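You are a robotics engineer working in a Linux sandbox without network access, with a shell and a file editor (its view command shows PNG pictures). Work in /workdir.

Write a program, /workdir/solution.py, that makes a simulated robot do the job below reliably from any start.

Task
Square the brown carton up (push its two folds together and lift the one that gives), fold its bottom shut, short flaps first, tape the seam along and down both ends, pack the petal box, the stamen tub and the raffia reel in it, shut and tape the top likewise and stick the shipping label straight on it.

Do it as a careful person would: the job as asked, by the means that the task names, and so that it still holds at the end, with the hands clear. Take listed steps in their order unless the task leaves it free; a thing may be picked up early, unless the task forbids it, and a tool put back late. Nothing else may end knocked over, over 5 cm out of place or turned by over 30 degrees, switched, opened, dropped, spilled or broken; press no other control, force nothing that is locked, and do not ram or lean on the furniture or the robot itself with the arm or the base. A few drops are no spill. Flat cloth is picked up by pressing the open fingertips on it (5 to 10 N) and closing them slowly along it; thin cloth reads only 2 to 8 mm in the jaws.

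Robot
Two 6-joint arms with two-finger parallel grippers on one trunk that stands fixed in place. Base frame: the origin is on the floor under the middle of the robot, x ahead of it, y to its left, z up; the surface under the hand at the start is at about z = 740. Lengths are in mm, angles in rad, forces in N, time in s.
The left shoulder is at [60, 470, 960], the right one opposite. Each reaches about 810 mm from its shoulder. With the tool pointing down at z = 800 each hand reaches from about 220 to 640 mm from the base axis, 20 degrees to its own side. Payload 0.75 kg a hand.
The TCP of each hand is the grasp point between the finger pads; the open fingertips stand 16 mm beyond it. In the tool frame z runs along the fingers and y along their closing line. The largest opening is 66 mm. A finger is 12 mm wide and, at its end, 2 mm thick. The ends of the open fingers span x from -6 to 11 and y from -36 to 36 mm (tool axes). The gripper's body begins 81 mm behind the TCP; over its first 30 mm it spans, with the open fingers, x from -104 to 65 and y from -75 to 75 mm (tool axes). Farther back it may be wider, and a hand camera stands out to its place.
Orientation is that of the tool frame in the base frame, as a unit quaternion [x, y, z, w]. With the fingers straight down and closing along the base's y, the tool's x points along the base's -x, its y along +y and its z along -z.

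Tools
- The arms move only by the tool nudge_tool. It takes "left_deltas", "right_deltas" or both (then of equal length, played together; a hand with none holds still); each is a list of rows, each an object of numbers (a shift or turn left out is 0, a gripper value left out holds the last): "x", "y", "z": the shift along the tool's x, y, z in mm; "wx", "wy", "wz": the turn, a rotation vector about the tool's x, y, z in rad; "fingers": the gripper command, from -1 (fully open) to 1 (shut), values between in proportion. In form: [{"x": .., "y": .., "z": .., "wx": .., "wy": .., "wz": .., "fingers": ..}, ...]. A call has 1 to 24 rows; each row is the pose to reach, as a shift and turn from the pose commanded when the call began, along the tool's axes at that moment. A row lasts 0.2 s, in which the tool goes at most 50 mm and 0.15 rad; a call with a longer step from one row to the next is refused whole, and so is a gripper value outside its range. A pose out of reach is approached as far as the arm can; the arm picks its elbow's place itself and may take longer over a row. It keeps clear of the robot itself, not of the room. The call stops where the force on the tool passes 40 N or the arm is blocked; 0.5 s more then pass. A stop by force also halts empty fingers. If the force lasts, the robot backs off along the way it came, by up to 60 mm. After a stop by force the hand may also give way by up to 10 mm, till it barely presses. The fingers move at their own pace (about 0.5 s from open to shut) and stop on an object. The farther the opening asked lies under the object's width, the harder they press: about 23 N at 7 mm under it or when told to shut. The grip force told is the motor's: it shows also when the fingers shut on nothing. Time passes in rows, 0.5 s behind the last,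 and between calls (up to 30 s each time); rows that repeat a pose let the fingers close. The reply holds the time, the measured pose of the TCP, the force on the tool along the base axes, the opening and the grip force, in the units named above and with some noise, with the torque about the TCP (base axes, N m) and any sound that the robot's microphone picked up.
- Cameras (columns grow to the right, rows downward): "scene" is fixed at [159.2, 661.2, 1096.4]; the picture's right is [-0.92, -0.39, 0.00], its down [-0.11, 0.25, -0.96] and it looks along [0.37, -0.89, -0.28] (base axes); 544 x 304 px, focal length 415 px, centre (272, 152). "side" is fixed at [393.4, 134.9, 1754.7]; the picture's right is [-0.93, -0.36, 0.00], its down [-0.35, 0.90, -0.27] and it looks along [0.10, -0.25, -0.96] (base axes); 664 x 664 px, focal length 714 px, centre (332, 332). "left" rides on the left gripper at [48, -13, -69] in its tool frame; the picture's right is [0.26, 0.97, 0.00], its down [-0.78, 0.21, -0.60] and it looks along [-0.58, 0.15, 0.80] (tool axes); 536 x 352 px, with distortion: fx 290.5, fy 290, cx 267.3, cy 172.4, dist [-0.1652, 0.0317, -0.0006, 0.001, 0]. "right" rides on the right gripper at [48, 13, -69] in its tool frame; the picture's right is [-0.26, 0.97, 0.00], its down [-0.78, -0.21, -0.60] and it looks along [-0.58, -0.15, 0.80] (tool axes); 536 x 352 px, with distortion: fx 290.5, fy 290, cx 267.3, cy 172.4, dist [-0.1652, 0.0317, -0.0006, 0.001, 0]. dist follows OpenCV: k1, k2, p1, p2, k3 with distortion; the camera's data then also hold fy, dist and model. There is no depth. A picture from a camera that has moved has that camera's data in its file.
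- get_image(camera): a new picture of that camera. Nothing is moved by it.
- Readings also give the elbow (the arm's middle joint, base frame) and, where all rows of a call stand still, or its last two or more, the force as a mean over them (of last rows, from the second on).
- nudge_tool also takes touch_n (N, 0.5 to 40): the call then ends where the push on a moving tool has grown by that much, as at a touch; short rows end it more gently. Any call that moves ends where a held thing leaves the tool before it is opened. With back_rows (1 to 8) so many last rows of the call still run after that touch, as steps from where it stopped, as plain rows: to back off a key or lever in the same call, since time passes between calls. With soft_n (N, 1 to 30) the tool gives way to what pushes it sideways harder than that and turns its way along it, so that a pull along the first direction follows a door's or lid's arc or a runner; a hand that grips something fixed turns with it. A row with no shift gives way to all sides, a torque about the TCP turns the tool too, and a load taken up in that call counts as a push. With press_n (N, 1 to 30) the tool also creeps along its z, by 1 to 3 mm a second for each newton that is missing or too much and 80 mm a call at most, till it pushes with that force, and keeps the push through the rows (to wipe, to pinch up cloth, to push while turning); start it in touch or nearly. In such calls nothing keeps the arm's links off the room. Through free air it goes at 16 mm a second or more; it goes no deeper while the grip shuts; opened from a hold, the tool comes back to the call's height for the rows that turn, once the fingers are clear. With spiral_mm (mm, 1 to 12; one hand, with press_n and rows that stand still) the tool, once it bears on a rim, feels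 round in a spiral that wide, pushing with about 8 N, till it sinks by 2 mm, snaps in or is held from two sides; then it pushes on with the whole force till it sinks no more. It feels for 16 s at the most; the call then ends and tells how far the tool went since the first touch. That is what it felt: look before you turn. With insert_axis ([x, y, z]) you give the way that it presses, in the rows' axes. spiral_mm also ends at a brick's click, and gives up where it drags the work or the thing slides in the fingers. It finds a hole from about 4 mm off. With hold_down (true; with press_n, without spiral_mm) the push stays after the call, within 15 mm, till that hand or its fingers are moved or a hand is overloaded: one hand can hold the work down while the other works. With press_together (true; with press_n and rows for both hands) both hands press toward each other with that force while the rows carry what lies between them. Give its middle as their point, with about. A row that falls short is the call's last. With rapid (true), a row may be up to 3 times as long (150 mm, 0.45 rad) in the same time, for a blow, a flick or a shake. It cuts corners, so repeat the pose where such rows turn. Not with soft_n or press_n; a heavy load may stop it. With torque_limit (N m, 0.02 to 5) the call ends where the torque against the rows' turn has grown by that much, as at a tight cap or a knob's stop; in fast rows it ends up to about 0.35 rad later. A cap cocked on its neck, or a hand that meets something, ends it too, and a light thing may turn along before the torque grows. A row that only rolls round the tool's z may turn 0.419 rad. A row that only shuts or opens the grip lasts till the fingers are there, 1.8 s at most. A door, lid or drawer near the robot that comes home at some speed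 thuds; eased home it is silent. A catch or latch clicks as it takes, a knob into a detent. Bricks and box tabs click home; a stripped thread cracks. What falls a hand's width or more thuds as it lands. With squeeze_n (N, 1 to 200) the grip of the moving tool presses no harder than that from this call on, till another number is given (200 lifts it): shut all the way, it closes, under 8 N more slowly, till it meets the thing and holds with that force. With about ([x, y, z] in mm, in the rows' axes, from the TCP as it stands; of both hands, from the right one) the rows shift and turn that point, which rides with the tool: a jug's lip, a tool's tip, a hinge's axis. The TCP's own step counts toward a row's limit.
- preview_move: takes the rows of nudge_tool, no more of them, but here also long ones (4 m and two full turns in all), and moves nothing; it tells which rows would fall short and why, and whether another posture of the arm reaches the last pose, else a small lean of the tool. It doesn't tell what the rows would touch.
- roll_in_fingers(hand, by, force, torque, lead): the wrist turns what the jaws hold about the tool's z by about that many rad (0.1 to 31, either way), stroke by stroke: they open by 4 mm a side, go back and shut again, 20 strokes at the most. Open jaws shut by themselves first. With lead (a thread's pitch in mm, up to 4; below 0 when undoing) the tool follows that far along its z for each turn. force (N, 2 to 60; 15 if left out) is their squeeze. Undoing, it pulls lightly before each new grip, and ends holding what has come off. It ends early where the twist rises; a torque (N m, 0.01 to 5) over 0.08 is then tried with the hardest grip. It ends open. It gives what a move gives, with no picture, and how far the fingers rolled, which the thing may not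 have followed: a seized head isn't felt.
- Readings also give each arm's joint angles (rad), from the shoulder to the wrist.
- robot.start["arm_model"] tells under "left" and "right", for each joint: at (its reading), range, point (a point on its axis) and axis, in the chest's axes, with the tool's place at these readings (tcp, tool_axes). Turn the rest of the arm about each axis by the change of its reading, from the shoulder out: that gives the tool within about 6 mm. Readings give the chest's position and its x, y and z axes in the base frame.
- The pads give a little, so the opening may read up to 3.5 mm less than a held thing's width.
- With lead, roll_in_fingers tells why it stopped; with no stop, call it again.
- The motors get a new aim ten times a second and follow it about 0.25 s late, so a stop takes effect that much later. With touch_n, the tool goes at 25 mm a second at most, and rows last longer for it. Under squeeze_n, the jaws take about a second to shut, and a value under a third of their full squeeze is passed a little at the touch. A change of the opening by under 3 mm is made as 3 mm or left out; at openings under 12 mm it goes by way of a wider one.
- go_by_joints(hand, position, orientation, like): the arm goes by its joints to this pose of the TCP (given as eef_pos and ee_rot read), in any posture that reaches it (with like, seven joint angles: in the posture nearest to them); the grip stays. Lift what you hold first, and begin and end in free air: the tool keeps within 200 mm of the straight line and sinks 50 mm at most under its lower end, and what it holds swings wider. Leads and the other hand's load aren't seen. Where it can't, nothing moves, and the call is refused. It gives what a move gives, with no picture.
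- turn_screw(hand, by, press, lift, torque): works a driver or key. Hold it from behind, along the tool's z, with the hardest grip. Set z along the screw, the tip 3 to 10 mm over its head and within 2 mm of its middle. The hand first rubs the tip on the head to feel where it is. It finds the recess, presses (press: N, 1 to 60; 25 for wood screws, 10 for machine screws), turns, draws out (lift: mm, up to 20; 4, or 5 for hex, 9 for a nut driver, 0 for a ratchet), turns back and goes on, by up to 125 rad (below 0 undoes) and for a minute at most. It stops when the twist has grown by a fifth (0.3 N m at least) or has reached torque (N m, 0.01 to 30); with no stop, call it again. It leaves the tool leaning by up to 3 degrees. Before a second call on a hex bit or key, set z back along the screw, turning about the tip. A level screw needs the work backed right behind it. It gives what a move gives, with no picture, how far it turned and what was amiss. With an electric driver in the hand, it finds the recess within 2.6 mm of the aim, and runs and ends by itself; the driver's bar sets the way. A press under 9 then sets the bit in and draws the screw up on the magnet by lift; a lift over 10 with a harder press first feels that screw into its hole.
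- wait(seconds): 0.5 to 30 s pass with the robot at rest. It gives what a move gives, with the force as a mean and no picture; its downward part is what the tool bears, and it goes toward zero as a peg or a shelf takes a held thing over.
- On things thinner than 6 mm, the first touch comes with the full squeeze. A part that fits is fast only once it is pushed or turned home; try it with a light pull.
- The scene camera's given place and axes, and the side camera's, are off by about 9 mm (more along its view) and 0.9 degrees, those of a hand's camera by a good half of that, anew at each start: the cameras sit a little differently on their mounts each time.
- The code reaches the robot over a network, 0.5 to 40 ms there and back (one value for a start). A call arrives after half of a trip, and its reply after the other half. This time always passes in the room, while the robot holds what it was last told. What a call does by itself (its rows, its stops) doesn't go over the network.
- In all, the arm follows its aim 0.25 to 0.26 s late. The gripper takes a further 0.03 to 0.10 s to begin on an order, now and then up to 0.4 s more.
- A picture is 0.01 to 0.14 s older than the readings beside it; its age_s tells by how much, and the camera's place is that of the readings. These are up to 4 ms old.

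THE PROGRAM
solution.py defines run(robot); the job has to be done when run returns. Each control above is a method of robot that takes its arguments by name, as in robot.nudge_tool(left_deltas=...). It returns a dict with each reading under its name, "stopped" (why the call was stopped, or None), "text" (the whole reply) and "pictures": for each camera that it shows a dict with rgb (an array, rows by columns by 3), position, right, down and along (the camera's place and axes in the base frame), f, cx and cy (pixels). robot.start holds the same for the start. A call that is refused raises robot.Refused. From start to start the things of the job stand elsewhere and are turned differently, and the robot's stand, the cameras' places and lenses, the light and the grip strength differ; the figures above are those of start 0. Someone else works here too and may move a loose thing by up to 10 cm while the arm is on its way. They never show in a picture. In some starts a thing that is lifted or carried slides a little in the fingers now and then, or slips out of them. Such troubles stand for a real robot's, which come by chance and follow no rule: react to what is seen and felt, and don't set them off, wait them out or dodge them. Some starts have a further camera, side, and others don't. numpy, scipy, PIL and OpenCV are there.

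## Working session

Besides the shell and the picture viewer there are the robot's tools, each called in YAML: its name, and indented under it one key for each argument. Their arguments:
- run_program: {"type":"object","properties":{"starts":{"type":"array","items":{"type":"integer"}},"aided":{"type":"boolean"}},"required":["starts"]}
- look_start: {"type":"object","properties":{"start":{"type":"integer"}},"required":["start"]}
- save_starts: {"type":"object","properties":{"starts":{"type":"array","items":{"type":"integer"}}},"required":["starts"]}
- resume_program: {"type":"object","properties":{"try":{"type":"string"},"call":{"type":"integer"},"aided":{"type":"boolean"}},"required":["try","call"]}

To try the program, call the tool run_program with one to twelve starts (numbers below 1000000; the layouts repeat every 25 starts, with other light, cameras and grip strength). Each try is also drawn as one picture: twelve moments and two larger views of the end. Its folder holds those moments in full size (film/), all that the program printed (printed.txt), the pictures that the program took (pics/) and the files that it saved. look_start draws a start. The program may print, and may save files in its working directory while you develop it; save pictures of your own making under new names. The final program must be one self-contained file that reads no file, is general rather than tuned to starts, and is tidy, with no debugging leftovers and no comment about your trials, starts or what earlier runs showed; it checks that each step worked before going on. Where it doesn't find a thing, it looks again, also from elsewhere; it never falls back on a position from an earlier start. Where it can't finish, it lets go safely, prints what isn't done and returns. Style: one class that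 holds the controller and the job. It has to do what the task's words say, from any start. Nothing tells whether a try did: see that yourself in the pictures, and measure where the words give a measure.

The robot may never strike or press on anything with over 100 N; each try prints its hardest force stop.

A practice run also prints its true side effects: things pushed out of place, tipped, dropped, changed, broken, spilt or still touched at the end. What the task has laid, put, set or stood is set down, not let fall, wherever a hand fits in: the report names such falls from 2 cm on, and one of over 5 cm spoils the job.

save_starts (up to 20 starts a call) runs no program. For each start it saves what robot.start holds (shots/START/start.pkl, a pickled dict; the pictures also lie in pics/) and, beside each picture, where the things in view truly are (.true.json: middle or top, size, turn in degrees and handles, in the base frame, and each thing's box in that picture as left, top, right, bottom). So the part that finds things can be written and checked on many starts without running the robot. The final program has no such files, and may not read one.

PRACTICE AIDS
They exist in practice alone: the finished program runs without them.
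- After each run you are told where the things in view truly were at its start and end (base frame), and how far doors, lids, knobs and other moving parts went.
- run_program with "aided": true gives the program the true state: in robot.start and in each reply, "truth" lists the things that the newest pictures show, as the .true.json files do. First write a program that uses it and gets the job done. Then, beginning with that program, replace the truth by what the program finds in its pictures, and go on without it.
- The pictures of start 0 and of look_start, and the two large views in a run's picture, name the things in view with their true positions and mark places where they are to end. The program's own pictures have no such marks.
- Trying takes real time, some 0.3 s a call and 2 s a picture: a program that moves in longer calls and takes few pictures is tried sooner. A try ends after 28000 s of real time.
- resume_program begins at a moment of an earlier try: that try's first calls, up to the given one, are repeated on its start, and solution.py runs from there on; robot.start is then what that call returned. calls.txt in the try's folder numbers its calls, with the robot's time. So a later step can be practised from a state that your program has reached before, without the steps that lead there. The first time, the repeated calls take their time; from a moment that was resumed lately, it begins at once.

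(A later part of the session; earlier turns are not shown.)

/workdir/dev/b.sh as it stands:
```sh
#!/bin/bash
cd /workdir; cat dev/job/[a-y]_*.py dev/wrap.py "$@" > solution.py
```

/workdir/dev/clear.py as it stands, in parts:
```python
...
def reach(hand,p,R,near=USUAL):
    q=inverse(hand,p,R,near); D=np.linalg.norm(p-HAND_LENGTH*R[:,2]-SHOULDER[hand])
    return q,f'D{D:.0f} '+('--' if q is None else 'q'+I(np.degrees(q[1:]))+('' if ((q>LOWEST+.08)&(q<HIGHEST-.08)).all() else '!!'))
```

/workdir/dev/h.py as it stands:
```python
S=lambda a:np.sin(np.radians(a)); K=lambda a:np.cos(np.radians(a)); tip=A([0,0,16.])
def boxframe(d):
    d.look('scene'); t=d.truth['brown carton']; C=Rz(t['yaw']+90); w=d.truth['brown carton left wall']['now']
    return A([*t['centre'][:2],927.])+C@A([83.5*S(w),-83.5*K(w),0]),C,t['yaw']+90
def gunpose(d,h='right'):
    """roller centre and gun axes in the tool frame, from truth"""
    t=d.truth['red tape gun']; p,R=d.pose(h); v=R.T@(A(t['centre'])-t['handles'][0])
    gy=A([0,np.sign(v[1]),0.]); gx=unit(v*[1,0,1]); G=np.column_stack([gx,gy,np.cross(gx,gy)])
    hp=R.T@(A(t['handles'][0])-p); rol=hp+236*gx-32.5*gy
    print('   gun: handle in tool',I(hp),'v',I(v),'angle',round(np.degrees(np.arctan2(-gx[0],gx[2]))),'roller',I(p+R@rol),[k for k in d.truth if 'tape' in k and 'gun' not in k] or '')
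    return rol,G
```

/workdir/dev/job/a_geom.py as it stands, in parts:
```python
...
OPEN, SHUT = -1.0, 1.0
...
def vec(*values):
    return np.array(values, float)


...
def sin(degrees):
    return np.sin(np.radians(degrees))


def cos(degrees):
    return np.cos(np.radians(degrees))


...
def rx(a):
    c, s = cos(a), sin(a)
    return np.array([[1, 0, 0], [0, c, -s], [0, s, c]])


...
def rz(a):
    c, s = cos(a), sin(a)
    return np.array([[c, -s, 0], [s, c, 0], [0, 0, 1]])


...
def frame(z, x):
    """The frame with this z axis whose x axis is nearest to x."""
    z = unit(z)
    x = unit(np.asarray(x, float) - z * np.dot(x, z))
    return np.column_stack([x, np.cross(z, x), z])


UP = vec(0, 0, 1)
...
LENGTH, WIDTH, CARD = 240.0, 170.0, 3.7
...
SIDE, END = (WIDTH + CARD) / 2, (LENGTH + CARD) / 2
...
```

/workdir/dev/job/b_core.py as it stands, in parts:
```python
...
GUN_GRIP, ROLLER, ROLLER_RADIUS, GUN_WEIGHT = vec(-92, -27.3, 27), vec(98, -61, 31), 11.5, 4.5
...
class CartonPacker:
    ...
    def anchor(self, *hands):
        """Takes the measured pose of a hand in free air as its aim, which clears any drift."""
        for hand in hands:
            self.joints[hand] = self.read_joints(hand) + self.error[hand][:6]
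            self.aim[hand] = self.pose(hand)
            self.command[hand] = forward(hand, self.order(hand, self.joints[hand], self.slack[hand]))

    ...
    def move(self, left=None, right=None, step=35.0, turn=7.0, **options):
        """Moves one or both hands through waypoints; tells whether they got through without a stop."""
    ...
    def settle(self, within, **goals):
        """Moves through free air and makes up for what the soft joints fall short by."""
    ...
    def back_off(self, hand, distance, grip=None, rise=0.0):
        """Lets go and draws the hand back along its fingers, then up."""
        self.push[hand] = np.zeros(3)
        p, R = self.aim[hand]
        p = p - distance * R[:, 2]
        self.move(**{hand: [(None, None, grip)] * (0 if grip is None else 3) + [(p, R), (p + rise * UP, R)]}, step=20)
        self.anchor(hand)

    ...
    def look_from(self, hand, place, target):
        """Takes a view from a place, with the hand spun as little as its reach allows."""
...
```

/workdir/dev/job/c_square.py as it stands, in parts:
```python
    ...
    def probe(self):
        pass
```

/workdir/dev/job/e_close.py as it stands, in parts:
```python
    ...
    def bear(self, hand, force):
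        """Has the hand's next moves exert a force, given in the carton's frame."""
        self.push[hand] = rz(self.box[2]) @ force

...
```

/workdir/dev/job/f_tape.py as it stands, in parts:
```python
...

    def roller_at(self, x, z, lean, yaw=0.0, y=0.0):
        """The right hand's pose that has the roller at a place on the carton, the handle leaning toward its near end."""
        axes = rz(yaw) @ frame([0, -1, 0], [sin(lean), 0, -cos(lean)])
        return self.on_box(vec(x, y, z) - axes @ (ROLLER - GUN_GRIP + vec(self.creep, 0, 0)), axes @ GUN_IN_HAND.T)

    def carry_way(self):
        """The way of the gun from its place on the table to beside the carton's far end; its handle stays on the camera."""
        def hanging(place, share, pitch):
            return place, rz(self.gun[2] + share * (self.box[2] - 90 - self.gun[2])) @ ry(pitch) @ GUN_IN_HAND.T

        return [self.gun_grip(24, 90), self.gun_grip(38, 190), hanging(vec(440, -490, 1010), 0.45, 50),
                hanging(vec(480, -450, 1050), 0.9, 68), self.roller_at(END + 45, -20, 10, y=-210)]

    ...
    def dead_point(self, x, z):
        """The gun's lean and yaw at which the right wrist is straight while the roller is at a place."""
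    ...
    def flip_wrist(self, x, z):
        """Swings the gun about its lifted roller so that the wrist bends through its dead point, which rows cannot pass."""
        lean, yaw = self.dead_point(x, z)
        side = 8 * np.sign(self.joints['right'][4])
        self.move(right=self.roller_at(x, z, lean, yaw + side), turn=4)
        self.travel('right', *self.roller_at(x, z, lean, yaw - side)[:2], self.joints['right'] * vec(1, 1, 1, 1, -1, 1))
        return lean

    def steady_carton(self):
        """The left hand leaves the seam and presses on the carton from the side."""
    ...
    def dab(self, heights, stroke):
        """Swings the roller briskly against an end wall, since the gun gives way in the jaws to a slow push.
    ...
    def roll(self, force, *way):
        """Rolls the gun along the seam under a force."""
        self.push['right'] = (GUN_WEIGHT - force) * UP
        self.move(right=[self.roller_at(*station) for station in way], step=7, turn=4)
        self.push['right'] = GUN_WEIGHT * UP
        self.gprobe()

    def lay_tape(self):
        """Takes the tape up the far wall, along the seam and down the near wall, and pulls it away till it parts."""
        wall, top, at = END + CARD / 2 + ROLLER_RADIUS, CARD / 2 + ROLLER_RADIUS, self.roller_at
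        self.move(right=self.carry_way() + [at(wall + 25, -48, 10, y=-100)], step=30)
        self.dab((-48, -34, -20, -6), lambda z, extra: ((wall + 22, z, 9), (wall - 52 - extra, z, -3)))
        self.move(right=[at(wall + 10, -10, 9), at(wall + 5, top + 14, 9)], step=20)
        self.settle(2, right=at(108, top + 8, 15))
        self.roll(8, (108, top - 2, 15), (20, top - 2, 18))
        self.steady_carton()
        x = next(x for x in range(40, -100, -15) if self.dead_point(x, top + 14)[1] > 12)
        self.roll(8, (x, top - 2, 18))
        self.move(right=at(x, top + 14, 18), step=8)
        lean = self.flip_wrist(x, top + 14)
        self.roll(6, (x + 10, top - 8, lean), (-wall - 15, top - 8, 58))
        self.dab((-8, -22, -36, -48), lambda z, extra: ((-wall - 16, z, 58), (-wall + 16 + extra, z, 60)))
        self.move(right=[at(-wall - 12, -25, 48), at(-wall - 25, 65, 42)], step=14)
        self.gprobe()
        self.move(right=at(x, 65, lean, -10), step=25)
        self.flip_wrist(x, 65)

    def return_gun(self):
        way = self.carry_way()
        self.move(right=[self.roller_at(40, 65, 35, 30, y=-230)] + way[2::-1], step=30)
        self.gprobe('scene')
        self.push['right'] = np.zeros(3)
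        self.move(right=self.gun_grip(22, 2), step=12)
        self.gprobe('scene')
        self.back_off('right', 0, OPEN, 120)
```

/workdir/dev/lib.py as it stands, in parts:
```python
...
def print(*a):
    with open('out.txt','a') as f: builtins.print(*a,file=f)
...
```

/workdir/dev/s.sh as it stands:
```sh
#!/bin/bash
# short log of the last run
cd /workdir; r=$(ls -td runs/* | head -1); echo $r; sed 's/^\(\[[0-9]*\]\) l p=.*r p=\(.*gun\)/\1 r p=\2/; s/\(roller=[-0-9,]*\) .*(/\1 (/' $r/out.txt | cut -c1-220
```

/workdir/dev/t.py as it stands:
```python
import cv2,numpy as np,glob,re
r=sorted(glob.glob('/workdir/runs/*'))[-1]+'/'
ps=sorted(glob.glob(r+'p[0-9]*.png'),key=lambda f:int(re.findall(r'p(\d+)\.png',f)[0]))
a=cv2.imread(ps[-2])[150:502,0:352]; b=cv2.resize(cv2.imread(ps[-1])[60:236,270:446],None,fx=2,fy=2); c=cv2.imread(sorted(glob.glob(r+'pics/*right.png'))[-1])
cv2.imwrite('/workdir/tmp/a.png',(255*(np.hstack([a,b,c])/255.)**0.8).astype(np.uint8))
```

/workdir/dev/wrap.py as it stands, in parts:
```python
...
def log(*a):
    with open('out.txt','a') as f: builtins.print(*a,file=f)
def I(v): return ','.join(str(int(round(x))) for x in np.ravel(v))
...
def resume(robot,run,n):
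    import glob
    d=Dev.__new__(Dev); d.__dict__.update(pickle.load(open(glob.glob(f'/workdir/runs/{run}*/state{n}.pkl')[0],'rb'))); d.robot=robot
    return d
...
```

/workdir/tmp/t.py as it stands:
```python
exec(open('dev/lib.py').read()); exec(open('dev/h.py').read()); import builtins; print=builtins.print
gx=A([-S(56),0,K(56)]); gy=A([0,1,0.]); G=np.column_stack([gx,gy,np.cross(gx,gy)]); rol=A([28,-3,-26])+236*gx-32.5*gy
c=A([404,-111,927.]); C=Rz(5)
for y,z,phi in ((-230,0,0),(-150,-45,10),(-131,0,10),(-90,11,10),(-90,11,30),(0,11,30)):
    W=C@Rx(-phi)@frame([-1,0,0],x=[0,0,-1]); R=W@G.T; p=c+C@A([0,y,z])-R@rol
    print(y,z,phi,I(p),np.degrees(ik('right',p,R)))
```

```bash
cd /workdir && python3 - <<'E'
import re
f='dev/job/f_tape.py'; s=open(f).read()
s=s.replace("def roller_at(self, x, z, lean, yaw=0.0, y=0.0):","def roller_at(self, x, z, lean, yaw=0.0, y=0.0, cant=0.0):").replace("axes = rz(yaw) @ frame([0, -1, 0]","axes = rx(cant) @ rz(yaw) @ frame([0, -1, 0]")
open(f,'w').write(s)
E
cat > dev/f5.py <<'E'
def main(robot):
    d=resume(robot,'073_start9',311); d.creep=13
    wall, top = END + CARD / 2, CARD / 2 + ROLLER_RADIUS
    at=d.roller_at
    d.move(right=d.carry_way()[:-1]+[at(wall+55,-30,-10,-20,-200),at(wall + 45, -50, -20,-12, y=-60)], step=30)
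    for z,lean,yaw,cant in ((-50,-20,-12,0),(-30,-25,0,20),(-10,-22,-20,0)):
        x=wall+ROLLER_RADIUS*cos(yaw)-23.5*sin(yaw)
        d.settle(2,right=at(x+10,z,lean,yaw,0,cant)); d.gprobe()
        d.bear('right',vec(-4,0,GUN_WEIGHT))
        d.move(right=at(x-8,z,lean,yaw,0,cant),step=5); log('cmd',z,lean,yaw,cant,x); d.gprobe()
        d.move(right=at(x-18,z,lean,yaw,0,cant),step=5); d.gprobe()
        d.push['right']=GUN_WEIGHT*UP
E
bash dev/b.sh dev/f5.py
```

```text
(no output)
```

resume_program:
  try: "073_start9"
  call: 311
  aided: true

```text
start 9: the program ran to its end; ended at 331 s after 26 calls; force stops 1, the hardest at 40 N; side effects: carton back bottom is still touched; carton front bottom is still touched; tape gun is still touched; picture: runs/084_start9/film.png
truly, at the start (base frame, mm): brown carton middle [433.0, -36.0, 742.0], turned -104.0 degrees; petal box middle [319.0, 286.0, 760.0], turned -106.0 degrees; brown carton inside top [390.0, -25.0, 828.0], turned -104.0 degrees; stamen tub middle [453.0, 343.0, 769.0], turned -90.0 degrees; raffia reel middle [442.0, 235.0, 765.0], turned -84.0 degrees; shipping label middle [560.0, 308.0, 815.0], turned -118.0 degrees; brown carton left bottom flap middle [354.0, 19.0, 749.0], turned to 0.0 degrees (shut 90.0, open 0.0); brown carton front bottom flap middle [342.0, -14.0, 742.0], turned to 0.0 degrees (shut 90.0, open 0.0); brown carton left wall middle [441.0, -2.0, 749.0], turned to 2.0 degrees (shut 90.0, open 0.0); brown carton back bottom flap middle [302.0, -179.0, 752.0], turned to 0.0 degrees (shut 90.0, open 0.0); brown carton back wall middle [393.0, -201.0, 752.0], turned to 178.0 degrees (shut 90.0, open 0.0); brown carton left top flap middle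 [529.0, -23.0, 749.0], turned to 0.0 degrees (shut 90.0, open 0.0); brown carton front top flap middle [524.0, -58.0, 742.0], turned to 0.0 degrees (shut 90.0, open 0.0); brown carton back top flap middle [484.0, -223.0, 752.0], turned to 0.0 degrees (shut 90.0, open 0.0); label feeder middle [583.0, 296.0, 777.0], turned -118.0 degrees; carton leaflet middle [776.0, -47.0, 873.0], turned -77.0 degrees
truly, at the end (base frame, mm): brown carton middle [446.0, -64.0, 877.0], turned 164.0 degrees; petal box middle [319.0, 286.0, 760.0], turned -106.0 degrees; brown carton inside top [421.0, -148.0, 921.0], turned 164.0 degrees; stamen tub middle [453.0, 343.0, 769.0], turned -90.0 degrees; raffia reel middle [442.0, 235.0, 765.0], turned -84.0 degrees; shipping label middle [560.0, 308.0, 815.0], turned -118.0 degrees; brown carton right bottom flap middle [342.0, -126.0, 924.0], turned to 89.6 degrees (shut 90.0, open 0.0); brown carton right wall middle [301.0, -112.0, 876.0], turned to 87.8 degrees (shut 90.0, open 0.0); red tape gun middle [618.0, -255.0, 1028.0], turned 127.0 degrees; brown carton back bottom flap middle [403.0, -188.0, 932.0], turned to 84.6 degrees (shut 90.0, open 0.0); brown carton front bottom flap middle [433.0, -106.0, 931.0], turned to 86.0 degrees (shut 90.0, open 0.0); brown carton back wall middle [391.0, -229.0, 877.0], turned to 92.2 degrees (shut 90.0, open 0.0); brown carton left bottom flap middle [494.0, -167.0, 924.0], turned to 89.6 degrees (shut 90.0, open 0.0); brown carton right top flap middle [302.0, -112.0, 786.0], turned to 0.4 degrees (shut 90.0, open 0.0); brown carton back top flap middle [391.0, -228.0, 783.0], turned to 1.5 degrees (shut 90.0, open 0.0); brown carton front top flap middle [446.0, -64.0, 783.0], turned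 to -0.1 degrees (shut 90.0, open 0.0)
truly, parts that move: brown carton left bottom flap turns from 90 (shut) to 0 (open) degrees: 0 at the start, 0 to 90 on the way, 89.6 at the end; brown carton front bottom flap turns from 90 (shut) to 0 (open) degrees: 0 at the start, 0 to 90.3 on the way, 86 at the end; brown carton left wall turns from 90 (shut) to 0 (open) degrees: 2 at the start, 2 to 87.8 on the way, 87.8 at the end; brown carton back bottom flap turns from 90 (shut) to 0 (open) degrees: 0 at the start, 0 to 90.3 on the way, 84.6 at the end; brown carton back wall turns from 90 (shut) to 0 (open) degrees: 178 at the start, 92.2 to 178 on the way, 92.2 at the end; brown carton left top flap turns from 90 (shut) to 0 (open) degrees: 0 at the start, 0 to 0 on the way, 0 at the end; brown carton front top flap turns from 90 (shut) to 0 (open) degrees: 0 at the start, -0.7 to 0 on the way, -0.1 at the end; brown carton back top flap turns from 90 (shut) to 0 (open) degrees: 0 at the start, 0 to 1.5 on the way, 1.5 at the end
```

```bash
cd /workdir && bash dev/s.sh
```

```text
runs/084_start9
[317] r p=653,-239,1056 e=0,0,0 F=-11,-2,-7 w=21.8 t=315 gun h=13,7,10 tw=-1 pv=2 roller=150,0,-50 (448,-68,876 163 90)
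cmd -50 -20 -12 0 139.83462214265612
[319] r p=637,-233,1044 e=1,1,-13 F=19,2,-2 w=21.8 t=317 gun h=12,6,10 tw=1 pv=2 roller=139,-3,-64 (448,-68,876 163 90)
[321] r p=628,-231,1045 e=2,0,-12 F=18,2,-2 w=22.0 t=318 gun h=15,5,11 tw=3 pv=4 roller=140,-1,-71 (448,-68,876 163 90)
[326] r p=653,-278,1059 e=0,0,0 F=14,1,-2 w=21.8 t=322 gun h=13,3,11 tw=3 pv=4 roller=153,10,-31 (448,-68,876 163 90)
  TEXT 327 ['stopped in row 4 (right hand): the force on the tool passed its limit at 40 N (the readings are from after the stop); the commanded pose is now the me']
[327] r p=644,-271,1007 e=0,0,0 F=-12,0,-5 w=22.3 
cmd -30 -25 0 20 135.2
[328] r p=644,-271,1007 e=0,0,0 F=-12,0,-5 w=22.3 t=323 gun h=13,4,9 tw=3 pv=1 roller=136,-1,-84 (448,-68,876 163 90)
[330] r p=631,-273,1044 e=5,-3,-15 F=19,0,-5 w=22.0 t=326 gun h=13,3,9 tw=3 pv=1 roller=135,-4,-54 (446,-65,877 164 90)
[333] r p=653,-256,1092 e=0,0,0 F=18,2,-1 w=21.8 t=328 gun h=14,7,10 tw=2 pv=2 roller=163,-5,-18 (446,-65,876 164 90)
cmd -10 -22 -20 0 142.54393850719117
[335] r p=633,-247,1093 e=-3,4,0 F=18,1,-1 w=21.8 t=330 gun h=15,6,10 tw=2 pv=3 roller=142,0,-17 (446,-65,876 164 90)
[337] r p=625,-248,1093 e=-1,0,0 F=18,1,-2 w=22.0 t=331 gun h=15,5,12 tw=3 pv=5 roller=140,3,-19 (446,-64,877 164 90)
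```

```bash
cd /workdir && cat > dev/f5.py <<'E'
def main(robot):
    d=resume(robot,'073_start9',311); d.creep=13
    wall, top = END + CARD / 2, CARD / 2 + ROLLER_RADIUS
    at=d.roller_at
    d.move(right=d.carry_way()+[at(wall+25,30,12,0,-60)], step=30)
    for x,yaw,cant in ((105,0,20),(85,0,10),(65,-35,0),(45,-20,0),(25,0,0)):
        z=CARD/2+ROLLER_RADIUS*cos(cant)+23.5*sin(cant)
        d.settle(2,right=at(x,z+10,12,yaw,0,cant))
        d.bear('right',vec(0,0,GUN_WEIGHT-9))
        d.move(right=at(x,z-4,12,yaw,0,cant),step=5); log('cmd',x,yaw,cant,z); d.gprobe()
        d.push['right']=GUN_WEIGHT*UP
        d.move(right=at(x,z+10,12,yaw,0,cant))
E
bash dev/b.sh dev/f5.py
```

```text
(no output)
```

resume_program:
  try: "073_start9"
  call: 311
  aided: true

```text
start 9: the program ran to its end; ended at 321 s after 13 calls; force stops 0; side effects: carton back bottom is still touched; carton front bottom is still touched; tape gun is still touched; picture: runs/085_start9/film.png
truly, at the start (base frame, mm): brown carton middle [433.0, -36.0, 742.0], turned -104.0 degrees; petal box middle [319.0, 286.0, 760.0], turned -106.0 degrees; brown carton inside top [390.0, -25.0, 828.0], turned -104.0 degrees; stamen tub middle [453.0, 343.0, 769.0], turned -90.0 degrees; raffia reel middle [442.0, 235.0, 765.0], turned -84.0 degrees; shipping label middle [560.0, 308.0, 815.0], turned -118.0 degrees; brown carton left bottom flap middle [354.0, 19.0, 749.0], turned to 0.0 degrees (shut 90.0, open 0.0); brown carton front bottom flap middle [342.0, -14.0, 742.0], turned to 0.0 degrees (shut 90.0, open 0.0); brown carton left wall middle [441.0, -2.0, 749.0], turned to 2.0 degrees (shut 90.0, open 0.0); brown carton back bottom flap middle [302.0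, -179.0, 752.0], turned to 0.0 degrees (shut 90.0, open 0.0); brown carton back wall middle [393.0, -201.0, 752.0], turned to 178.0 degrees (shut 90.0, open 0.0); brown carton left top flap middle [529.0, -23.0, 749.0], turned to 0.0 degrees (shut 90.0, open 0.0); brown carton front top flap middle [524.0, -58.0, 742.0], turned to 0.0 degrees (shut 90.0, open 0.0); brown carton back top flap middle [484.0, -223.0, 752.0], turned to 0.0 degrees (shut 90.0, open 0.0); label feeder middle [583.0, 296.0, 777.0], turned -118.0 degrees; carton leaflet middle [776.0, -47.0, 873.0], turned -77.0 degrees
truly, at the end (base frame, mm): brown carton middle [450.0, -63.0, 876.0], turned 163.0 degrees; petal box middle [319.0, 286.0, 760.0], turned -106.0 degrees; brown carton inside top [424.0, -146.0, 921.0], turned 163.0 degrees; stamen tub middle [453.0, 343.0, 769.0], turned -90.0 degrees; raffia reel middle [442.0, 235.0, 765.0], turned -84.0 degrees; shipping label middle [560.0, 308.0, 815.0], turned -118.0 degrees; brown carton right bottom flap middle [345.0, -123.0, 923.0], turned to 90.0 degrees (shut 90.0, open 0.0); brown carton right wall middle [304.0, -109.0, 876.0], turned to 87.8 degrees (shut 90.0, open 0.0); red tape gun middle [509.0, -212.0, 1094.0], turned 25.0 degrees; brown carton back bottom flap middle [405.0, -186.0, 927.0], turned to 90.3 degrees (shut 90.0, open 0.0); brown carton front bottom flap middle [437.0, -105.0, 927.0], turned to 90.3 degrees (shut 90.0, open 0.0); brown carton back wall middle [392.0, -227.0, 876.0], turned to 92.2 degrees (shut 90.0, open 0.0); brown carton right top flap middle [305.0, -109.0, 786.0], turned to 0.4 degrees (shut 90.0, open 0.0); brown carton left bottom flap middle [496.0, -167.0, 923.0], turned to 90.0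 degrees (shut 90.0, open 0.0); brown carton back top flap middle [392.0, -228.0, 783.0], turned to -1.2 degrees (shut 90.0, open 0.0); brown carton front top flap middle [449.0, -65.0, 783.0], turned to 2.7 degrees (shut 90.0, open 0.0)
truly, parts that move: brown carton left bottom flap turns from 90 (shut) to 0 (open) degrees: 0 at the start, 0 to 90 on the way, 90 at the end; brown carton front bottom flap turns from 90 (shut) to 0 (open) degrees: 0 at the start, 0 to 90.3 on the way, 90.3 at the end; brown carton left wall turns from 90 (shut) to 0 (open) degrees: 2 at the start, 2 to 87.8 on the way, 87.8 at the end; brown carton back bottom flap turns from 90 (shut) to 0 (open) degrees: 0 at the start, 0 to 90.3 on the way, 90.3 at the end; brown carton back wall turns from 90 (shut) to 0 (open) degrees: 178 at the start, 92.2 to 178 on the way, 92.2 at the end; brown carton left top flap turns from 90 (shut) to 0 (open) degrees: 0 at the start, 0 to 0 on the way, 0 at the end; brown carton front top flap turns from 90 (shut) to 0 (open) degrees: 0 at the start, -0.7 to 3.8 on the way, 2.7 at the end; brown carton back top flap turns from 90 (shut) to 0 (open) degrees: 0 at the start, -1.2 to 0 on the way, -1.2 at the end
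```

```bash
cd /workdir && bash dev/s.sh
```

```text
runs/085_start9
  TEXT 316 ['heard: rip']
cmd 105 0 20 20.693938507191163
[317] r p=490,-239,1139 e=-1,0,1 F=1,-1,4 w=21.8 t=315 gun h=12,5,11 tw=0 pv=2 roller=107,-1,19 (449,-67,876 163 90)
  TEXT 322 ['heard: rip']
cmd 85 0 10 17.256021334813255
[323] r p=486,-200,1145 e=3,0,1 F=5,0,14 w=21.8 t=320 gun h=13,5,10 tw=-0 pv=1 roller=88,1,15 (450,-62,876 163 90)
TRACE RuntimeError("a place is out of the right arm's reach") 
   main: d.settle(2,right=at(x,z+10,12,yaw,0,cant)) 
   settle: self.move(**goals, step=10)
```

```bash
cd /workdir && cat > dev/f5.py <<'E'
def main(robot):
    d=resume(robot,'073_start9',311); d.creep=13
    wall, top = END + CARD / 2+ROLLER_RADIUS, CARD / 2 + ROLLER_RADIUS
    at=d.roller_at
    d.move(right=d.carry_way()+[at(wall+25,30,10,0,-60)], step=30)
    d.settle(2,right=at(110,top+8,10))
    d.bear('right',vec(0,0,GUN_WEIGHT-9))
    for c in (13,0,-12,-24,-34):
        d.creep=c; d.move(right=at(110,top,10),step=5); log('creep',c); d.gprobe()
    d.push['right']=GUN_WEIGHT*UP
    d.move(right=at(110,top+25,10)); d.gprobe(); d.gprobe('scene')
E
bash dev/b.sh dev/f5.py
```

```text
(no output)
```

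resume_program:
  try: "073_start9"
  call: 311
  aided: true

```text
start 9: the program ran to its end; ended at 322 s after 18 calls; force stops 0; side effects: carton back bottom is still touched; carton front bottom is still touched; tape gun is still touched; picture: runs/086_start9/film.png
truly, at the start (base frame, mm): brown carton middle [433.0, -36.0, 742.0], turned -104.0 degrees; petal box middle [319.0, 286.0, 760.0], turned -106.0 degrees; brown carton inside top [390.0, -25.0, 828.0], turned -104.0 degrees; stamen tub middle [453.0, 343.0, 769.0], turned -90.0 degrees; raffia reel middle [442.0, 235.0, 765.0], turned -84.0 degrees; shipping label middle [560.0, 308.0, 815.0], turned -118.0 degrees; brown carton left bottom flap middle [354.0, 19.0, 749.0], turned to 0.0 degrees (shut 90.0, open 0.0); brown carton front bottom flap middle [342.0, -14.0, 742.0], turned to 0.0 degrees (shut 90.0, open 0.0); brown carton left wall middle [441.0, -2.0, 749.0], turned to 2.0 degrees (shut 90.0, open 0.0); brown carton back bottom flap middle [302.0, -179.0, 752.0], turned to 0.0 degrees (shut 90.0, open 0.0); brown carton back wall middle [393.0, -201.0, 752.0], turned to 178.0 degrees (shut 90.0, open 0.0); brown carton left top flap middle [529.0, -23.0, 749.0], turned to 0.0 degrees (shut 90.0, open 0.0); brown carton front top flap middle [524.0, -58.0, 742.0], turned to 0.0 degrees (shut 90.0, open 0.0); brown carton back top flap middle [484.0, -223.0, 752.0], turned to 0.0 degrees (shut 90.0, open 0.0); label feeder middle [583.0, 296.0, 777.0], turned -118.0 degrees; carton leaflet middle [776.0, -47.0, 873.0], turned -77.0 degrees
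truly, at the end (base frame, mm): brown carton middle [448.0, -70.0, 876.0], turned 163.0 degrees; petal box middle [319.0, 286.0, 760.0], turned -106.0 degrees; brown carton inside top [422.0, -153.0, 921.0], turned 163.0 degrees; stamen tub middle [453.0, 343.0, 769.0], turned -90.0 degrees; raffia reel middle [442.0, 235.0, 765.0], turned -84.0 degrees; shipping label middle [560.0, 308.0, 815.0], turned -118.0 degrees; brown carton right bottom flap middle [343.0, -130.0, 923.0], turned to 90.0 degrees (shut 90.0, open 0.0); brown carton right wall middle [302.0, -115.0, 876.0], turned to 87.8 degrees (shut 90.0, open 0.0); red tape gun middle [548.0, -204.0, 1091.0], turned -21.0 degrees; brown carton back bottom flap middle [403.0, -192.0, 927.0], turned to 90.3 degrees (shut 90.0, open 0.0); brown carton front bottom flap middle [435.0, -111.0, 927.0], turned to 90.3 degrees (shut 90.0, open 0.0); brown carton back wall middle [390.0, -233.0, 876.0], turned to 92.2 degrees (shut 90.0, open 0.0); brown carton right top flap middle [303.0, -115.0, 786.0], turned to 0.4 degrees (shut 90.0, open 0.0); brown carton left bottom flap middle [494.0, -174.0, 923.0], turned to 90.0 degrees (shut 90.0, open 0.0); brown carton front top flap middle [448.0, -69.0, 783.0], turned to -1.7 degrees (shut 90.0, open 0.0); brown carton left wall middle [535.0, -188.0, 876.0], turned to 87.8 degrees (shut 90.0, open 0.0)
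truly, parts that move: brown carton left bottom flap turns from 90 (shut) to 0 (open) degrees: 0 at the start, 0 to 90 on the way, 90 at the end; brown carton front bottom flap turns from 90 (shut) to 0 (open) degrees: 0 at the start, 0 to 90.3 on the way, 90.3 at the end; brown carton left wall turns from 90 (shut) to 0 (open) degrees: 2 at the start, 2 to 87.8 on the way, 87.8 at the end; brown carton back bottom flap turns from 90 (shut) to 0 (open) degrees: 0 at the start, 0 to 90.3 on the way, 90.3 at the end; brown carton back wall turns from 90 (shut) to 0 (open) degrees: 178 at the start, 92.2 to 178 on the way, 92.2 at the end; brown carton left top flap turns from 90 (shut) to 0 (open) degrees: 0 at the start, 0 to 0 on the way, 0 at the end; brown carton front top flap turns from 90 (shut) to 0 (open) degrees: 0 at the start, -2 to 0 on the way, -1.7 at the end; brown carton back top flap turns from 90 (shut) to 0 (open) degrees: 0 at the start, 0 to 0 on the way, 0 at the end
```

```bash
cd /workdir && bash dev/s.sh
```

```text
runs/086_start9
  TEXT 317 ['heard: rip']
creep 13
[318] r p=523,-176,1145 e=-2,0,-1 F=4,3,0 w=21.8 t=316 gun h=13,5,10 tw=-0 pv=1 roller=111,-5,13 (448,-68,876 163 90)
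creep 0
[320] r p=525,-175,1144 e=-2,2,11 F=7,3,13 w=21.8 t=317 gun h=13,5,8 tw=-1 pv=-1 roller=112,-4,12 (448,-68,876 163 90)
creep -12
[322] r p=526,-175,1144 e=-3,3,22 F=6,4,18 w=21.8 t=318 gun h=12,5,8 tw=-1 pv=-2 roller=110,-5,12 (448,-68,876 163 90)
creep -24
[324] r p=528,-175,1143 e=-3,3,33 F=7,4,25 w=21.8 t=320 gun h=11,4,6 tw=-1 pv=-4 roller=114,-7,12 (448,-69,876 163 90)
creep -34
[326] r p=529,-175,1144 e=-3,3,43 F=5,4,28 w=22.0 t=321 gun h=11,5,5 tw=-2 pv=-6 roller=112,-10,12 (448,-70,876 163 90)
[328] r p=527,-182,1146 e=-5,-4,21 F=-9,-3,-8 w=22.0 t=322 gun h=11,6,8 tw=-2 pv=-2 roller=116,-13,15 (448,-70,876 163 90)
[329] r p=527,-182,1146 e=-5,-4,21 F=-9,-3,-8 w=22.0 t=322 gun h=11,6,8 tw=-2 pv=-2 roller=116,-13,15 (448,-70,876 163 90)
```

```bash
cd /workdir && python3 - <<'E'
f='dev/job/f_tape.py'; s=open(f).read()
a=s.index("    def lay_tape(self):"); b=s.index("    def return_gun(self):")
s=s[:a]+'''    def lay_tape(self):
        """Takes the tape along the seam and down the near wall, pulls it away till it parts, and does the far wall."""
        wall, top, at = END + CARD / 2 + ROLLER_RADIUS, CARD / 2 + ROLLER_RADIUS, self.roller_at
        self.move(right=self.carry_way() + [at(wall + 15, top + 20, 12, y=-60)], step=30)
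        self.settle(2, right=at(112, top + 8, 15))
        self.roll(8, (112, top - 2, 15), (20, top - 2, 18))
        self.steady_carton()
        x = next(x for x in range(40, -100, -15) if self.dead_point(x, top + 14)[1] > 12)
        self.roll(8, (x, top - 2, 18))
        self.move(right=at(x, top + 14, 18), step=8)
        lean = self.flip_wrist(x, top + 14)
        self.roll(6, (x + 10, top - 8, lean), (-wall - 15, top - 8, 58))
        self.dab((-8, -22, -36, -48), lambda z, extra: ((-wall - 16, z, 58), (-wall + 16 + extra, z, 60)))
        self.move(right=[at(-wall - 12, -25, 48), at(-wall - 25, 65, 42)], step=14)
        self.gprobe()
        self.move(right=at(x, 65, lean, -10), step=25)
        self.flip_wrist(x, 65)
        self.move(right=[at(40, 55, 20), at(wall + 25, 40, 9)], step=25)
        self.dab((-4, -18, -32, -44), lambda z, extra: ((wall + 22, z, 9), (wall - 48 - extra, z, -3)))
        self.move(right=[at(wall + 22, -30, 9), at(wall + 30, 65, 12, y=-30)], step=14)

'''+s[b:]
s=s.replace("self.move(right=[self.roller_at(40, 65, 35, 30, y=-230)] + way[2::-1], step=30)","self.move(right=[self.roller_at(END + 30, 40, 12, y=-200)] + way[3::-1], step=30)")
open(f,'w').write(s)
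E
cat > dev/f4.py <<'E'
def main(robot):
    d=resume(robot,'073_start9',311); d.creep=13
    d.move(right=(None,None,SHUT),squeeze_n=17)
    d.lay_tape(); d.return_gun(); d.back_off('left',40,OPEN,100); d.probe(); d.probe(cam='scene')
    c=vec(*d.box[:2],d.rim); d.look_from('right',c+rz(d.box[2])@(200,-160,120),c)
E
bash dev/b.sh dev/f4.py
```

```text
(no output)
```

resume_program:
  try: "073_start9"
  call: 311
  aided: true

```text
start 9: the program ran to its end; ended at 421 s after 97 calls; force stops 0; side effects: none; picture: runs/087_start9/film.png
truly, at the start (base frame, mm): brown carton middle [433.0, -36.0, 742.0], turned -104.0 degrees; petal box middle [319.0, 286.0, 760.0], turned -106.0 degrees; brown carton inside top [390.0, -25.0, 828.0], turned -104.0 degrees; stamen tub middle [453.0, 343.0, 769.0], turned -90.0 degrees; raffia reel middle [442.0, 235.0, 765.0], turned -84.0 degrees; shipping label middle [560.0, 308.0, 815.0], turned -118.0 degrees; brown carton left bottom flap middle [354.0, 19.0, 749.0], turned to 0.0 degrees (shut 90.0, open 0.0); brown carton front bottom flap middle [342.0, -14.0, 742.0], turned to 0.0 degrees (shut 90.0, open 0.0); brown carton left wall middle [441.0, -2.0, 749.0], turned to 2.0 degrees (shut 90.0, open 0.0); brown carton back bottom flap middle [302.0, -179.0, 752.0], turned to 0.0 degrees (shut 90.0, open 0.0); brown carton back wall middle [393.0, -201.0, 752.0], turned to 178.0 degrees (shut 90.0, open 0.0); brown carton left top flap middle [529.0, -23.0, 749.0], turned to 0.0 degrees (shut 90.0, open 0.0); brown carton front top flap middle [524.0, -58.0, 742.0], turned to 0.0 degrees (shut 90.0, open 0.0); brown carton back top flap middle [484.0, -223.0, 752.0], turned to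 0.0 degrees (shut 90.0, open 0.0); label feeder middle [583.0, 296.0, 777.0], turned -118.0 degrees; carton leaflet middle [776.0, -47.0, 873.0], turned -77.0 degrees
truly, at the end (base frame, mm): brown carton middle [448.0, -68.0, 876.0], turned 163.0 degrees; petal box middle [319.0, 286.0, 760.0], turned -106.0 degrees; brown carton inside top [422.0, -151.0, 921.0], turned 163.0 degrees; stamen tub middle [453.0, 343.0, 769.0], turned -90.0 degrees; raffia reel middle [442.0, 235.0, 765.0], turned -84.0 degrees; shipping label middle [560.0, 308.0, 815.0], turned -118.0 degrees; brown carton front bottom flap middle [435.0, -109.0, 927.0], turned to 90.1 degrees (shut 90.0, open 0.0); brown carton left bottom flap middle [495.0, -172.0, 923.0], turned to 89.8 degrees (shut 90.0, open 0.0); brown carton left wall middle [535.0, -186.0, 876.0], turned to 87.8 degrees (shut 90.0, open 0.0); brown carton back bottom flap middle [403.0, -190.0, 927.0], turned to 89.6 degrees (shut 90.0, open 0.0); brown carton right bottom flap middle [344.0, -128.0, 923.0], turned to 89.8 degrees (shut 90.0, open 0.0); brown carton back wall middle [390.0, -232.0, 876.0], turned to 92.2 degrees (shut 90.0, open 0.0); brown carton right wall middle [303.0, -113.0, 876.0], turned to 87.8 degrees (shut 90.0, open 0.0); brown carton left top flap middle [536.0, -186.0, 787.0], turned to -0.2 degrees (shut 90.0, open 0.0); brown carton back top flap middle [391.0, -230.0, 783.0], turned to 1.7 degrees (shut 90.0, open 0.0); brown carton front top flap middle [448.0, -68.0, 783.0], turned to -0.4 degrees (shut 90.0, open 0.0)
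truly, parts that move: brown carton left bottom flap turns from 90 (shut) to 0 (open) degrees: 0 at the start, 0 to 90 on the way, 89.8 at the end; brown carton front bottom flap turns from 90 (shut) to 0 (open) degrees: 0 at the start, 0 to 90.3 on the way, 90.1 at the end; brown carton left wall turns from 90 (shut) to 0 (open) degrees: 2 at the start, 2 to 87.8 on the way, 87.8 at the end; brown carton back bottom flap turns from 90 (shut) to 0 (open) degrees: 0 at the start, 0 to 90.3 on the way, 89.6 at the end; brown carton back wall turns from 90 (shut) to 0 (open) degrees: 178 at the start, 92.2 to 178 on the way, 92.2 at the end; brown carton left top flap turns from 90 (shut) to 0 (open) degrees: 0 at the start, -0.2 to 0 on the way, -0.2 at the end; brown carton front top flap turns from 90 (shut) to 0 (open) degrees: 0 at the start, -0.8 to 0 on the way, -0.4 at the end; brown carton back top flap turns from 90 (shut) to 0 (open) degrees: 0 at the start, 0 to 1.7 on the way, 1.7 at the end
```

```bash
cd /workdir && bash dev/s.sh; python3 dev/t.py
```

```text
runs/087_start9
  TEXT 317 ['heard: rip, rip, rip']
[318] r p=412,-143,1141 e=0,-4,-1 F=8,3,4 w=21.8 t=320 gun h=12,5,10 tw=0 pv=1 roller=28,-8,13 (448,-68,876 163 90)
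[325] r p=415,-145,1143 e=-2,-4,0 F=-7,-3,-2 w=21.8 t=329 gun h=13,5,10 tw=-0 pv=1 roller=28,-9,13 (448,-68,876 163 90)
  TEXT 329 ['heard: rip, rip']
  TEXT 330 ['heard: snap']
[331] r p=131,-49,1063 e=-1,0,-6 F=3,-6,-4 w=22.6 t=342 gun h=14,6,9 tw=-5 pv=1 roller=-165,-7,-15 (448,-68,876 163 90)
  TEXT 333 ['heard: rip']
[334] r p=158,-57,1049 e=0,0,-1 F=-3,8,-6 w=23.2 t=343 gun h=15,7,9 tw=-6 pv=-0 roller=-133,-9,-27 (448,-68,876 163 90)
[337] r p=157,-57,1036 e=-1,-1,0 F=-3,8,-5 w=22.9 t=345 gun h=15,7,10 tw=-7 pv=0 roller=-135,-10,-41 (448,-68,876 163 90)
[340] r p=159,-57,1019 e=2,0,-3 F=-3,8,-6 w=23.2 t=347 gun h=15,7,9 tw=-7 pv=0 roller=-134,-6,-58 (448,-68,876 163 90)
[343] r p=156,-56,1008 e=-2,0,-2 F=-2,7,-7 w=23.2 t=349 gun h=15,8,8 tw=-7 pv=-0 roller=-137,-8,-70 (448,-68,876 163 90)
[347] r p=164,-59,1051 e=-1,1,1 F=-4,8,-5 w=23.8 t=352 gun h=15,8,9 tw=-9 pv=-1 roller=-134,-9,-31 (448,-68,876 163 90)
[350] r p=165,-59,1034 e=0,0,-2 F=-2,8,-6 w=23.8 t=355 gun h=15,8,10 tw=-10 pv=0 roller=-134,-8,-50 (448,-68,876 163 90)
[353] r p=165,-59,1021 e=0,0,-1 F=-2,8,-7 w=23.8 t=357 gun h=15,8,9 tw=-9 pv=-1 roller=-133,-12,-61 (448,-68,876 163 90)
[356] r p=164,-59,1009 e=-1,0,-1 F=-2,7,-6 w=23.8 t=359 gun h=14,9,10 tw=-9 pv=-0 roller=-135,-11,-74 (448,-68,876 163 90)
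[359] r p=172,-63,1050 e=-1,-1,0 F=-5,8,-4 w=24.4 t=362 gun h=14,9,9 tw=-11 pv=-1 roller=-135,-12,-40 (448,-68,876 163 90)
[362] r p=172,-61,1035 e=-1,1,-1 F=-3,8,-6 w=24.4 t=364 gun h=16,9,9 tw=-12 pv=-1 roller=-135,-13,-57 (448,-68,876 163 90)
[365] r p=169,-60,1020 e=-3,2,-2 F=-2,7,-6 w=24.4 t=367 gun h=16,9,9 tw=-12 pv=-1 roller=-135,-14,-69 (448,-68,876 163 90)
[368] r p=171,-60,1009 e=-1,2,-1 F=-4,8,-6 w=24.6 t=369 gun h=15,9,9 tw=-12 pv=-1 roller=-135,-12,-81 (448,-68,876 163 90)
  TEXT 369 ['heard: snap']
[370] r p=163,-54,1166 e=-2,5,0 F=0,1,-8 w=24.6 t=372 gun h=15,9,10 tw=-12 pv=-1 roller=-200,-8,44 (448,-68,876 163 90)
  TEXT 377 ['heard: rip']
[378] r p=549,-185,1125 e=1,-1,0 F=16,4,-2 w=24.1 t=384 gun h=21,2,12 tw=10 pv=2 roller=138,-4,-15 (448,-68,876 163 90)
  TEXT 379 ['heard: snap']
  TEXT 381 ['heard: rip']
[382] r p=551,-187,1105 e=4,-4,-5 F=13,2,-1 w=23.8 t=388 gun h=25,2,15 tw=10 pv=6 roller=139,9,-38 (448,-68,876 163 90)
  TEXT 383 ['heard: snap']
[386] r p=553,-188,1094 e=6,-4,-3 F=12,2,-1 w=23.2 t=392 gun h=31,3,16 tw=9 pv=6 roller=138,9,-55 (448,-68,876 163 90)
[389] r p=552,-187,1075 e=5,-3,-9 F=14,3,-4 w=23.2 t=394 gun h=35,4,16 tw=9 pv=6 roller=140,8,-77 (448,-68,876 163 90)
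  TEXT 394 ['heard: rip']
[395] r p=544,-187,1125 e=5,-6,1 F=15,2,-1 w=23.5 t=400 gun h=38,5,18 tw=9 pv=6 roller=137,5,-31 (448,-68,876 163 90)
  TEXT 396 ['heard: snap']
[399] r p=508,-512,868 e=6,-2,11 F=0,1,2 w=20.3 t=410 gun h=42,6,11 tw=-4 pv=7 roller=398,-270,-164 (448,-68,876 163 90)
[401] r p=509,-513,776 e=6,-3,7 F=0,-1,2 w=19.7 t=412 gun h=36,6,6 tw=-1 pv=-15 roller=416,-252,-165 (448,-68,876 163 90)
[404] l p=432,-48,1071 e=0,0,0 F=-7,7,-4 r p=506,-512,895 e=0,-1,1 F=1,0,-4 w 88 B 90 90 90 90 T -0 ? ? 0 (448,-68,876 163 90)
[405] l p=432,-48,1071 e=0,0,0 F=-7,7,-4 r p=506,-512,895 e=0,-1,1 F=1,0,-4 w 88 B 90 90 90 90 T -0 ? ? 0 (448,-68,876 163 90)
```

```bash
cd /workdir && ls runs/073_start9/pics | tail; python3 - <<'E'
import cv2,numpy as np,glob
fs=sorted(glob.glob('/workdir/runs/073_start9/pics/*right.png'))[-2:]
ims=[cv2.resize(cv2.imread(f),None,fx=1.4,fy=1.4,interpolation=cv2.INTER_CUBIC) for f in fs]
cv2.imwrite('tmp/a.png',(255*(np.hstack(ims)/255.)**0.6).astype(np.uint8))
E
```

```text
386_side.json
386_side.png
389_side.json
389_side.png
391_side.json
391_side.png
393_side.json
393_side.png
395_side.json
395_side.png
```

View /workdir/tmp/a.png

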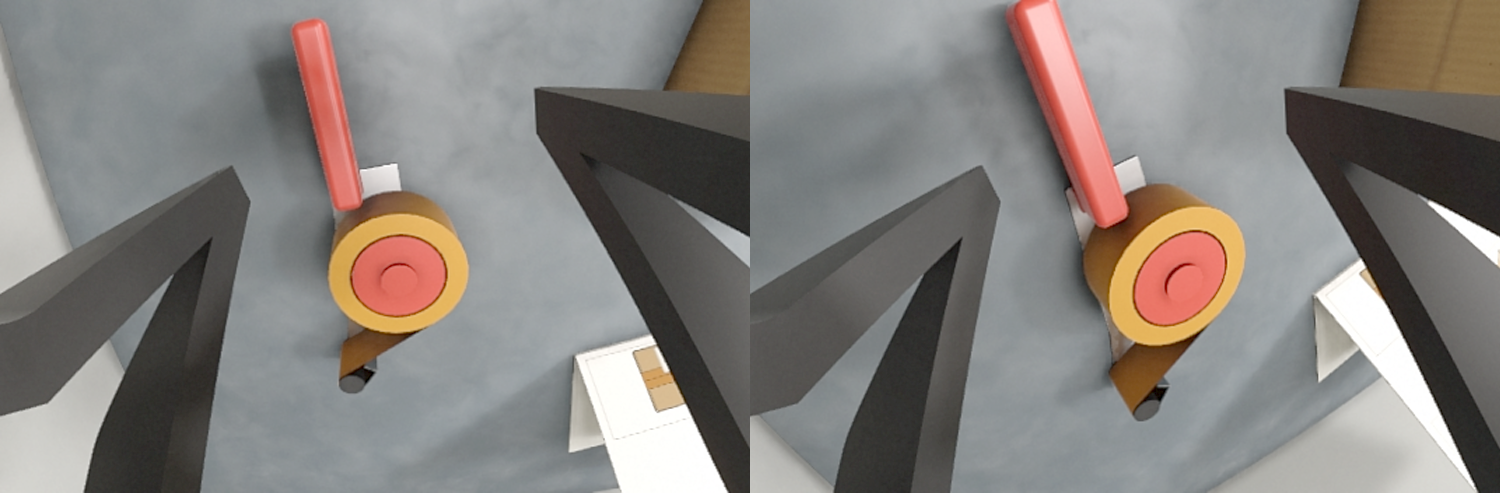

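```bash
cd /workdir && cat > tmp/r1.py <<'E'
exec(open('/workdir/dev/clear.py').read())
class D(CartonPacker):
    def __init__(s): s.creep=13
d=D()
wall=END+CARD/2+ROLLER_RADIUS
for rim in (927.4,843.3):
  for bx in (410,490):
    d.rim=rim; d.box=vec(bx,-140,-20,90,90,90,90,90); print(rim,bx)
    for x,z,lean in ((wall,-50,15),(wall,-10,35),(110,13,15),(0,13,15),(-60,13,15),(-120,13,15),(-wall,-50,15),(-wall,-30,-8),(-wall,-12,-25)):
        p,R,_=d.roller_at(x,z,lean); q,t=reach('right',p,R); print(f'   {x:.0f},{z},{lean} p={I(p)} {t}')
E
python3 tmp/r1.py
```

```text
927.4 410
   135,-50,15 p=520,-176,1082 D467 q10,90,50,42,97
   135,-10,35 p=455,-152,1103 D410 q-3,106,39,20,96
   110,13,15 p=496,-167,1145 D487 q5,84,41,48,110
   0,13,15 p=393,-129,1145 D434 q-8,100,30,38,125
   -60,13,15 p=336,-109,1145 D415 q-13,105,17,33,141
   -120,13,15 p=280,-88,1145 D403 q-16,108,-1,32,163
   -135,-50,15 p=266,-83,1082 D358 q-15,119,-9,20,172!!
   -135,-30,-8 p=342,-111,1094 D399 q-8,109,48,40,127
   -135,-12,-25 p=394,-130,1085 D431 q3,101,61,57,124
927.4 490
   135,-50,15 p=600,-176,1082 D534 q25,68,46,49,102
   135,-10,35 p=535,-152,1103 D468 q9,90,43,27,89
   110,13,15 p=576,-167,1145 D547 q21,62,40,55,112
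   0,13,15 p=473,-129,1145 D484 q5,85,36,43,117
   -60,13,15 p=416,-109,1145 D457 q-2,93,29,38,126
   -120,13,15 p=360,-88,1145 D437 q-7,99,18,34,140
   -135,-50,15 p=346,-83,1082 D393 q-7,110,22,22,136
   -135,-30,-8 p=422,-111,1094 D452 q4,95,51,47,122
   -135,-12,-25 p=474,-130,1085 D494 q16,82,59,63,127
843.3 410
   135,-50,15 p=520,-176,998 D431 q15,100,66,34,77
   135,-10,35 p=455,-152,1019 D367 q2,117,90,12,42
   110,13,15 p=496,-167,1061 D441 q7,98,53,37,93
   0,13,15 p=393,-129,1061 D381 q-5,113,46,25,106
   -60,13,15 p=336,-109,1061 D359 q-10,118,31,18,126
   -120,13,15 p=280,-88,1061 D346 q-13,121,-2,15,164
   -135,-50,15 p=266,-83,998 D310 q-8,130,126,-4,38
   -135,-30,-8 p=342,-111,1010 D353 q-2,120,68,31,103
   -135,-12,-25 p=394,-130,1001 D393 q8,110,72,50,107
843.3 490
   135,-50,15 p=600,-176,998 D503 q28,79,58,41,85
   135,-10,35 p=535,-152,1019 D431 q14,101,75,19,56
   110,13,15 p=576,-167,1061 D507 q21,78,50,44,97
   0,13,15 p=473,-129,1061 D438 q7,99,50,32,100
   -60,13,15 p=416,-109,1061 D408 q0,107,45,25,108
   -120,13,15 p=360,-88,1061 D385 q-4,112,32,19,125
   -135,-50,15 p=346,-83,998 D349 q0,121,65,9,92
   -135,-30,-8 p=422,-111,1010 D412 q9,106,65,39,103
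   -135,-12,-25 p=474,-130,1001 D461 q20,92,66,57,112
```

```bash
cd /workdir && cat > dev/f5.py <<'E'
def main(robot):
    d=resume(robot,'073_start9',311); d.creep=13
    d.move(right=(None,None,SHUT),squeeze_n=17)
    wall, top = END + CARD / 2+ROLLER_RADIUS, CARD / 2 + ROLLER_RADIUS
    at=d.roller_at
    d.move(right=d.carry_way() + [at(wall + 15, top + 20, 12, y=-60)], step=30)
    d.settle(2, right=at(112, top + 8, 12,y=4))
    d.roll(9, (112, top - 2, 12,0,4), (20, top - 2, 12,0,4))
    d.steady_carton()
    d.roll(9, (-118, top - 2, 8,0,4))
    d.move(right=at(-118,top+10,8,0,4)); d.anchor('right')
    for l in (-22,-10,5):
        z=CARD/2+53-98*cos(l)-61*sin(l)
        d.settle(2,right=at(-wall-8,z+8,l,0,4)); d.gprobe()
        d.bear('right',vec(1,0,GUN_WEIGHT-12))
        d.move(right=at(-wall+8,z-3,l,0,4),step=5); log('cmd',l,z); d.gprobe()
        d.move(right=at(-wall+18,z-8,l,0,4),step=5); d.gprobe()
        d.push['right']=GUN_WEIGHT*UP
    d.gprobe('scene')
E
bash dev/b.sh dev/f5.py
```

```text
(no output)
```

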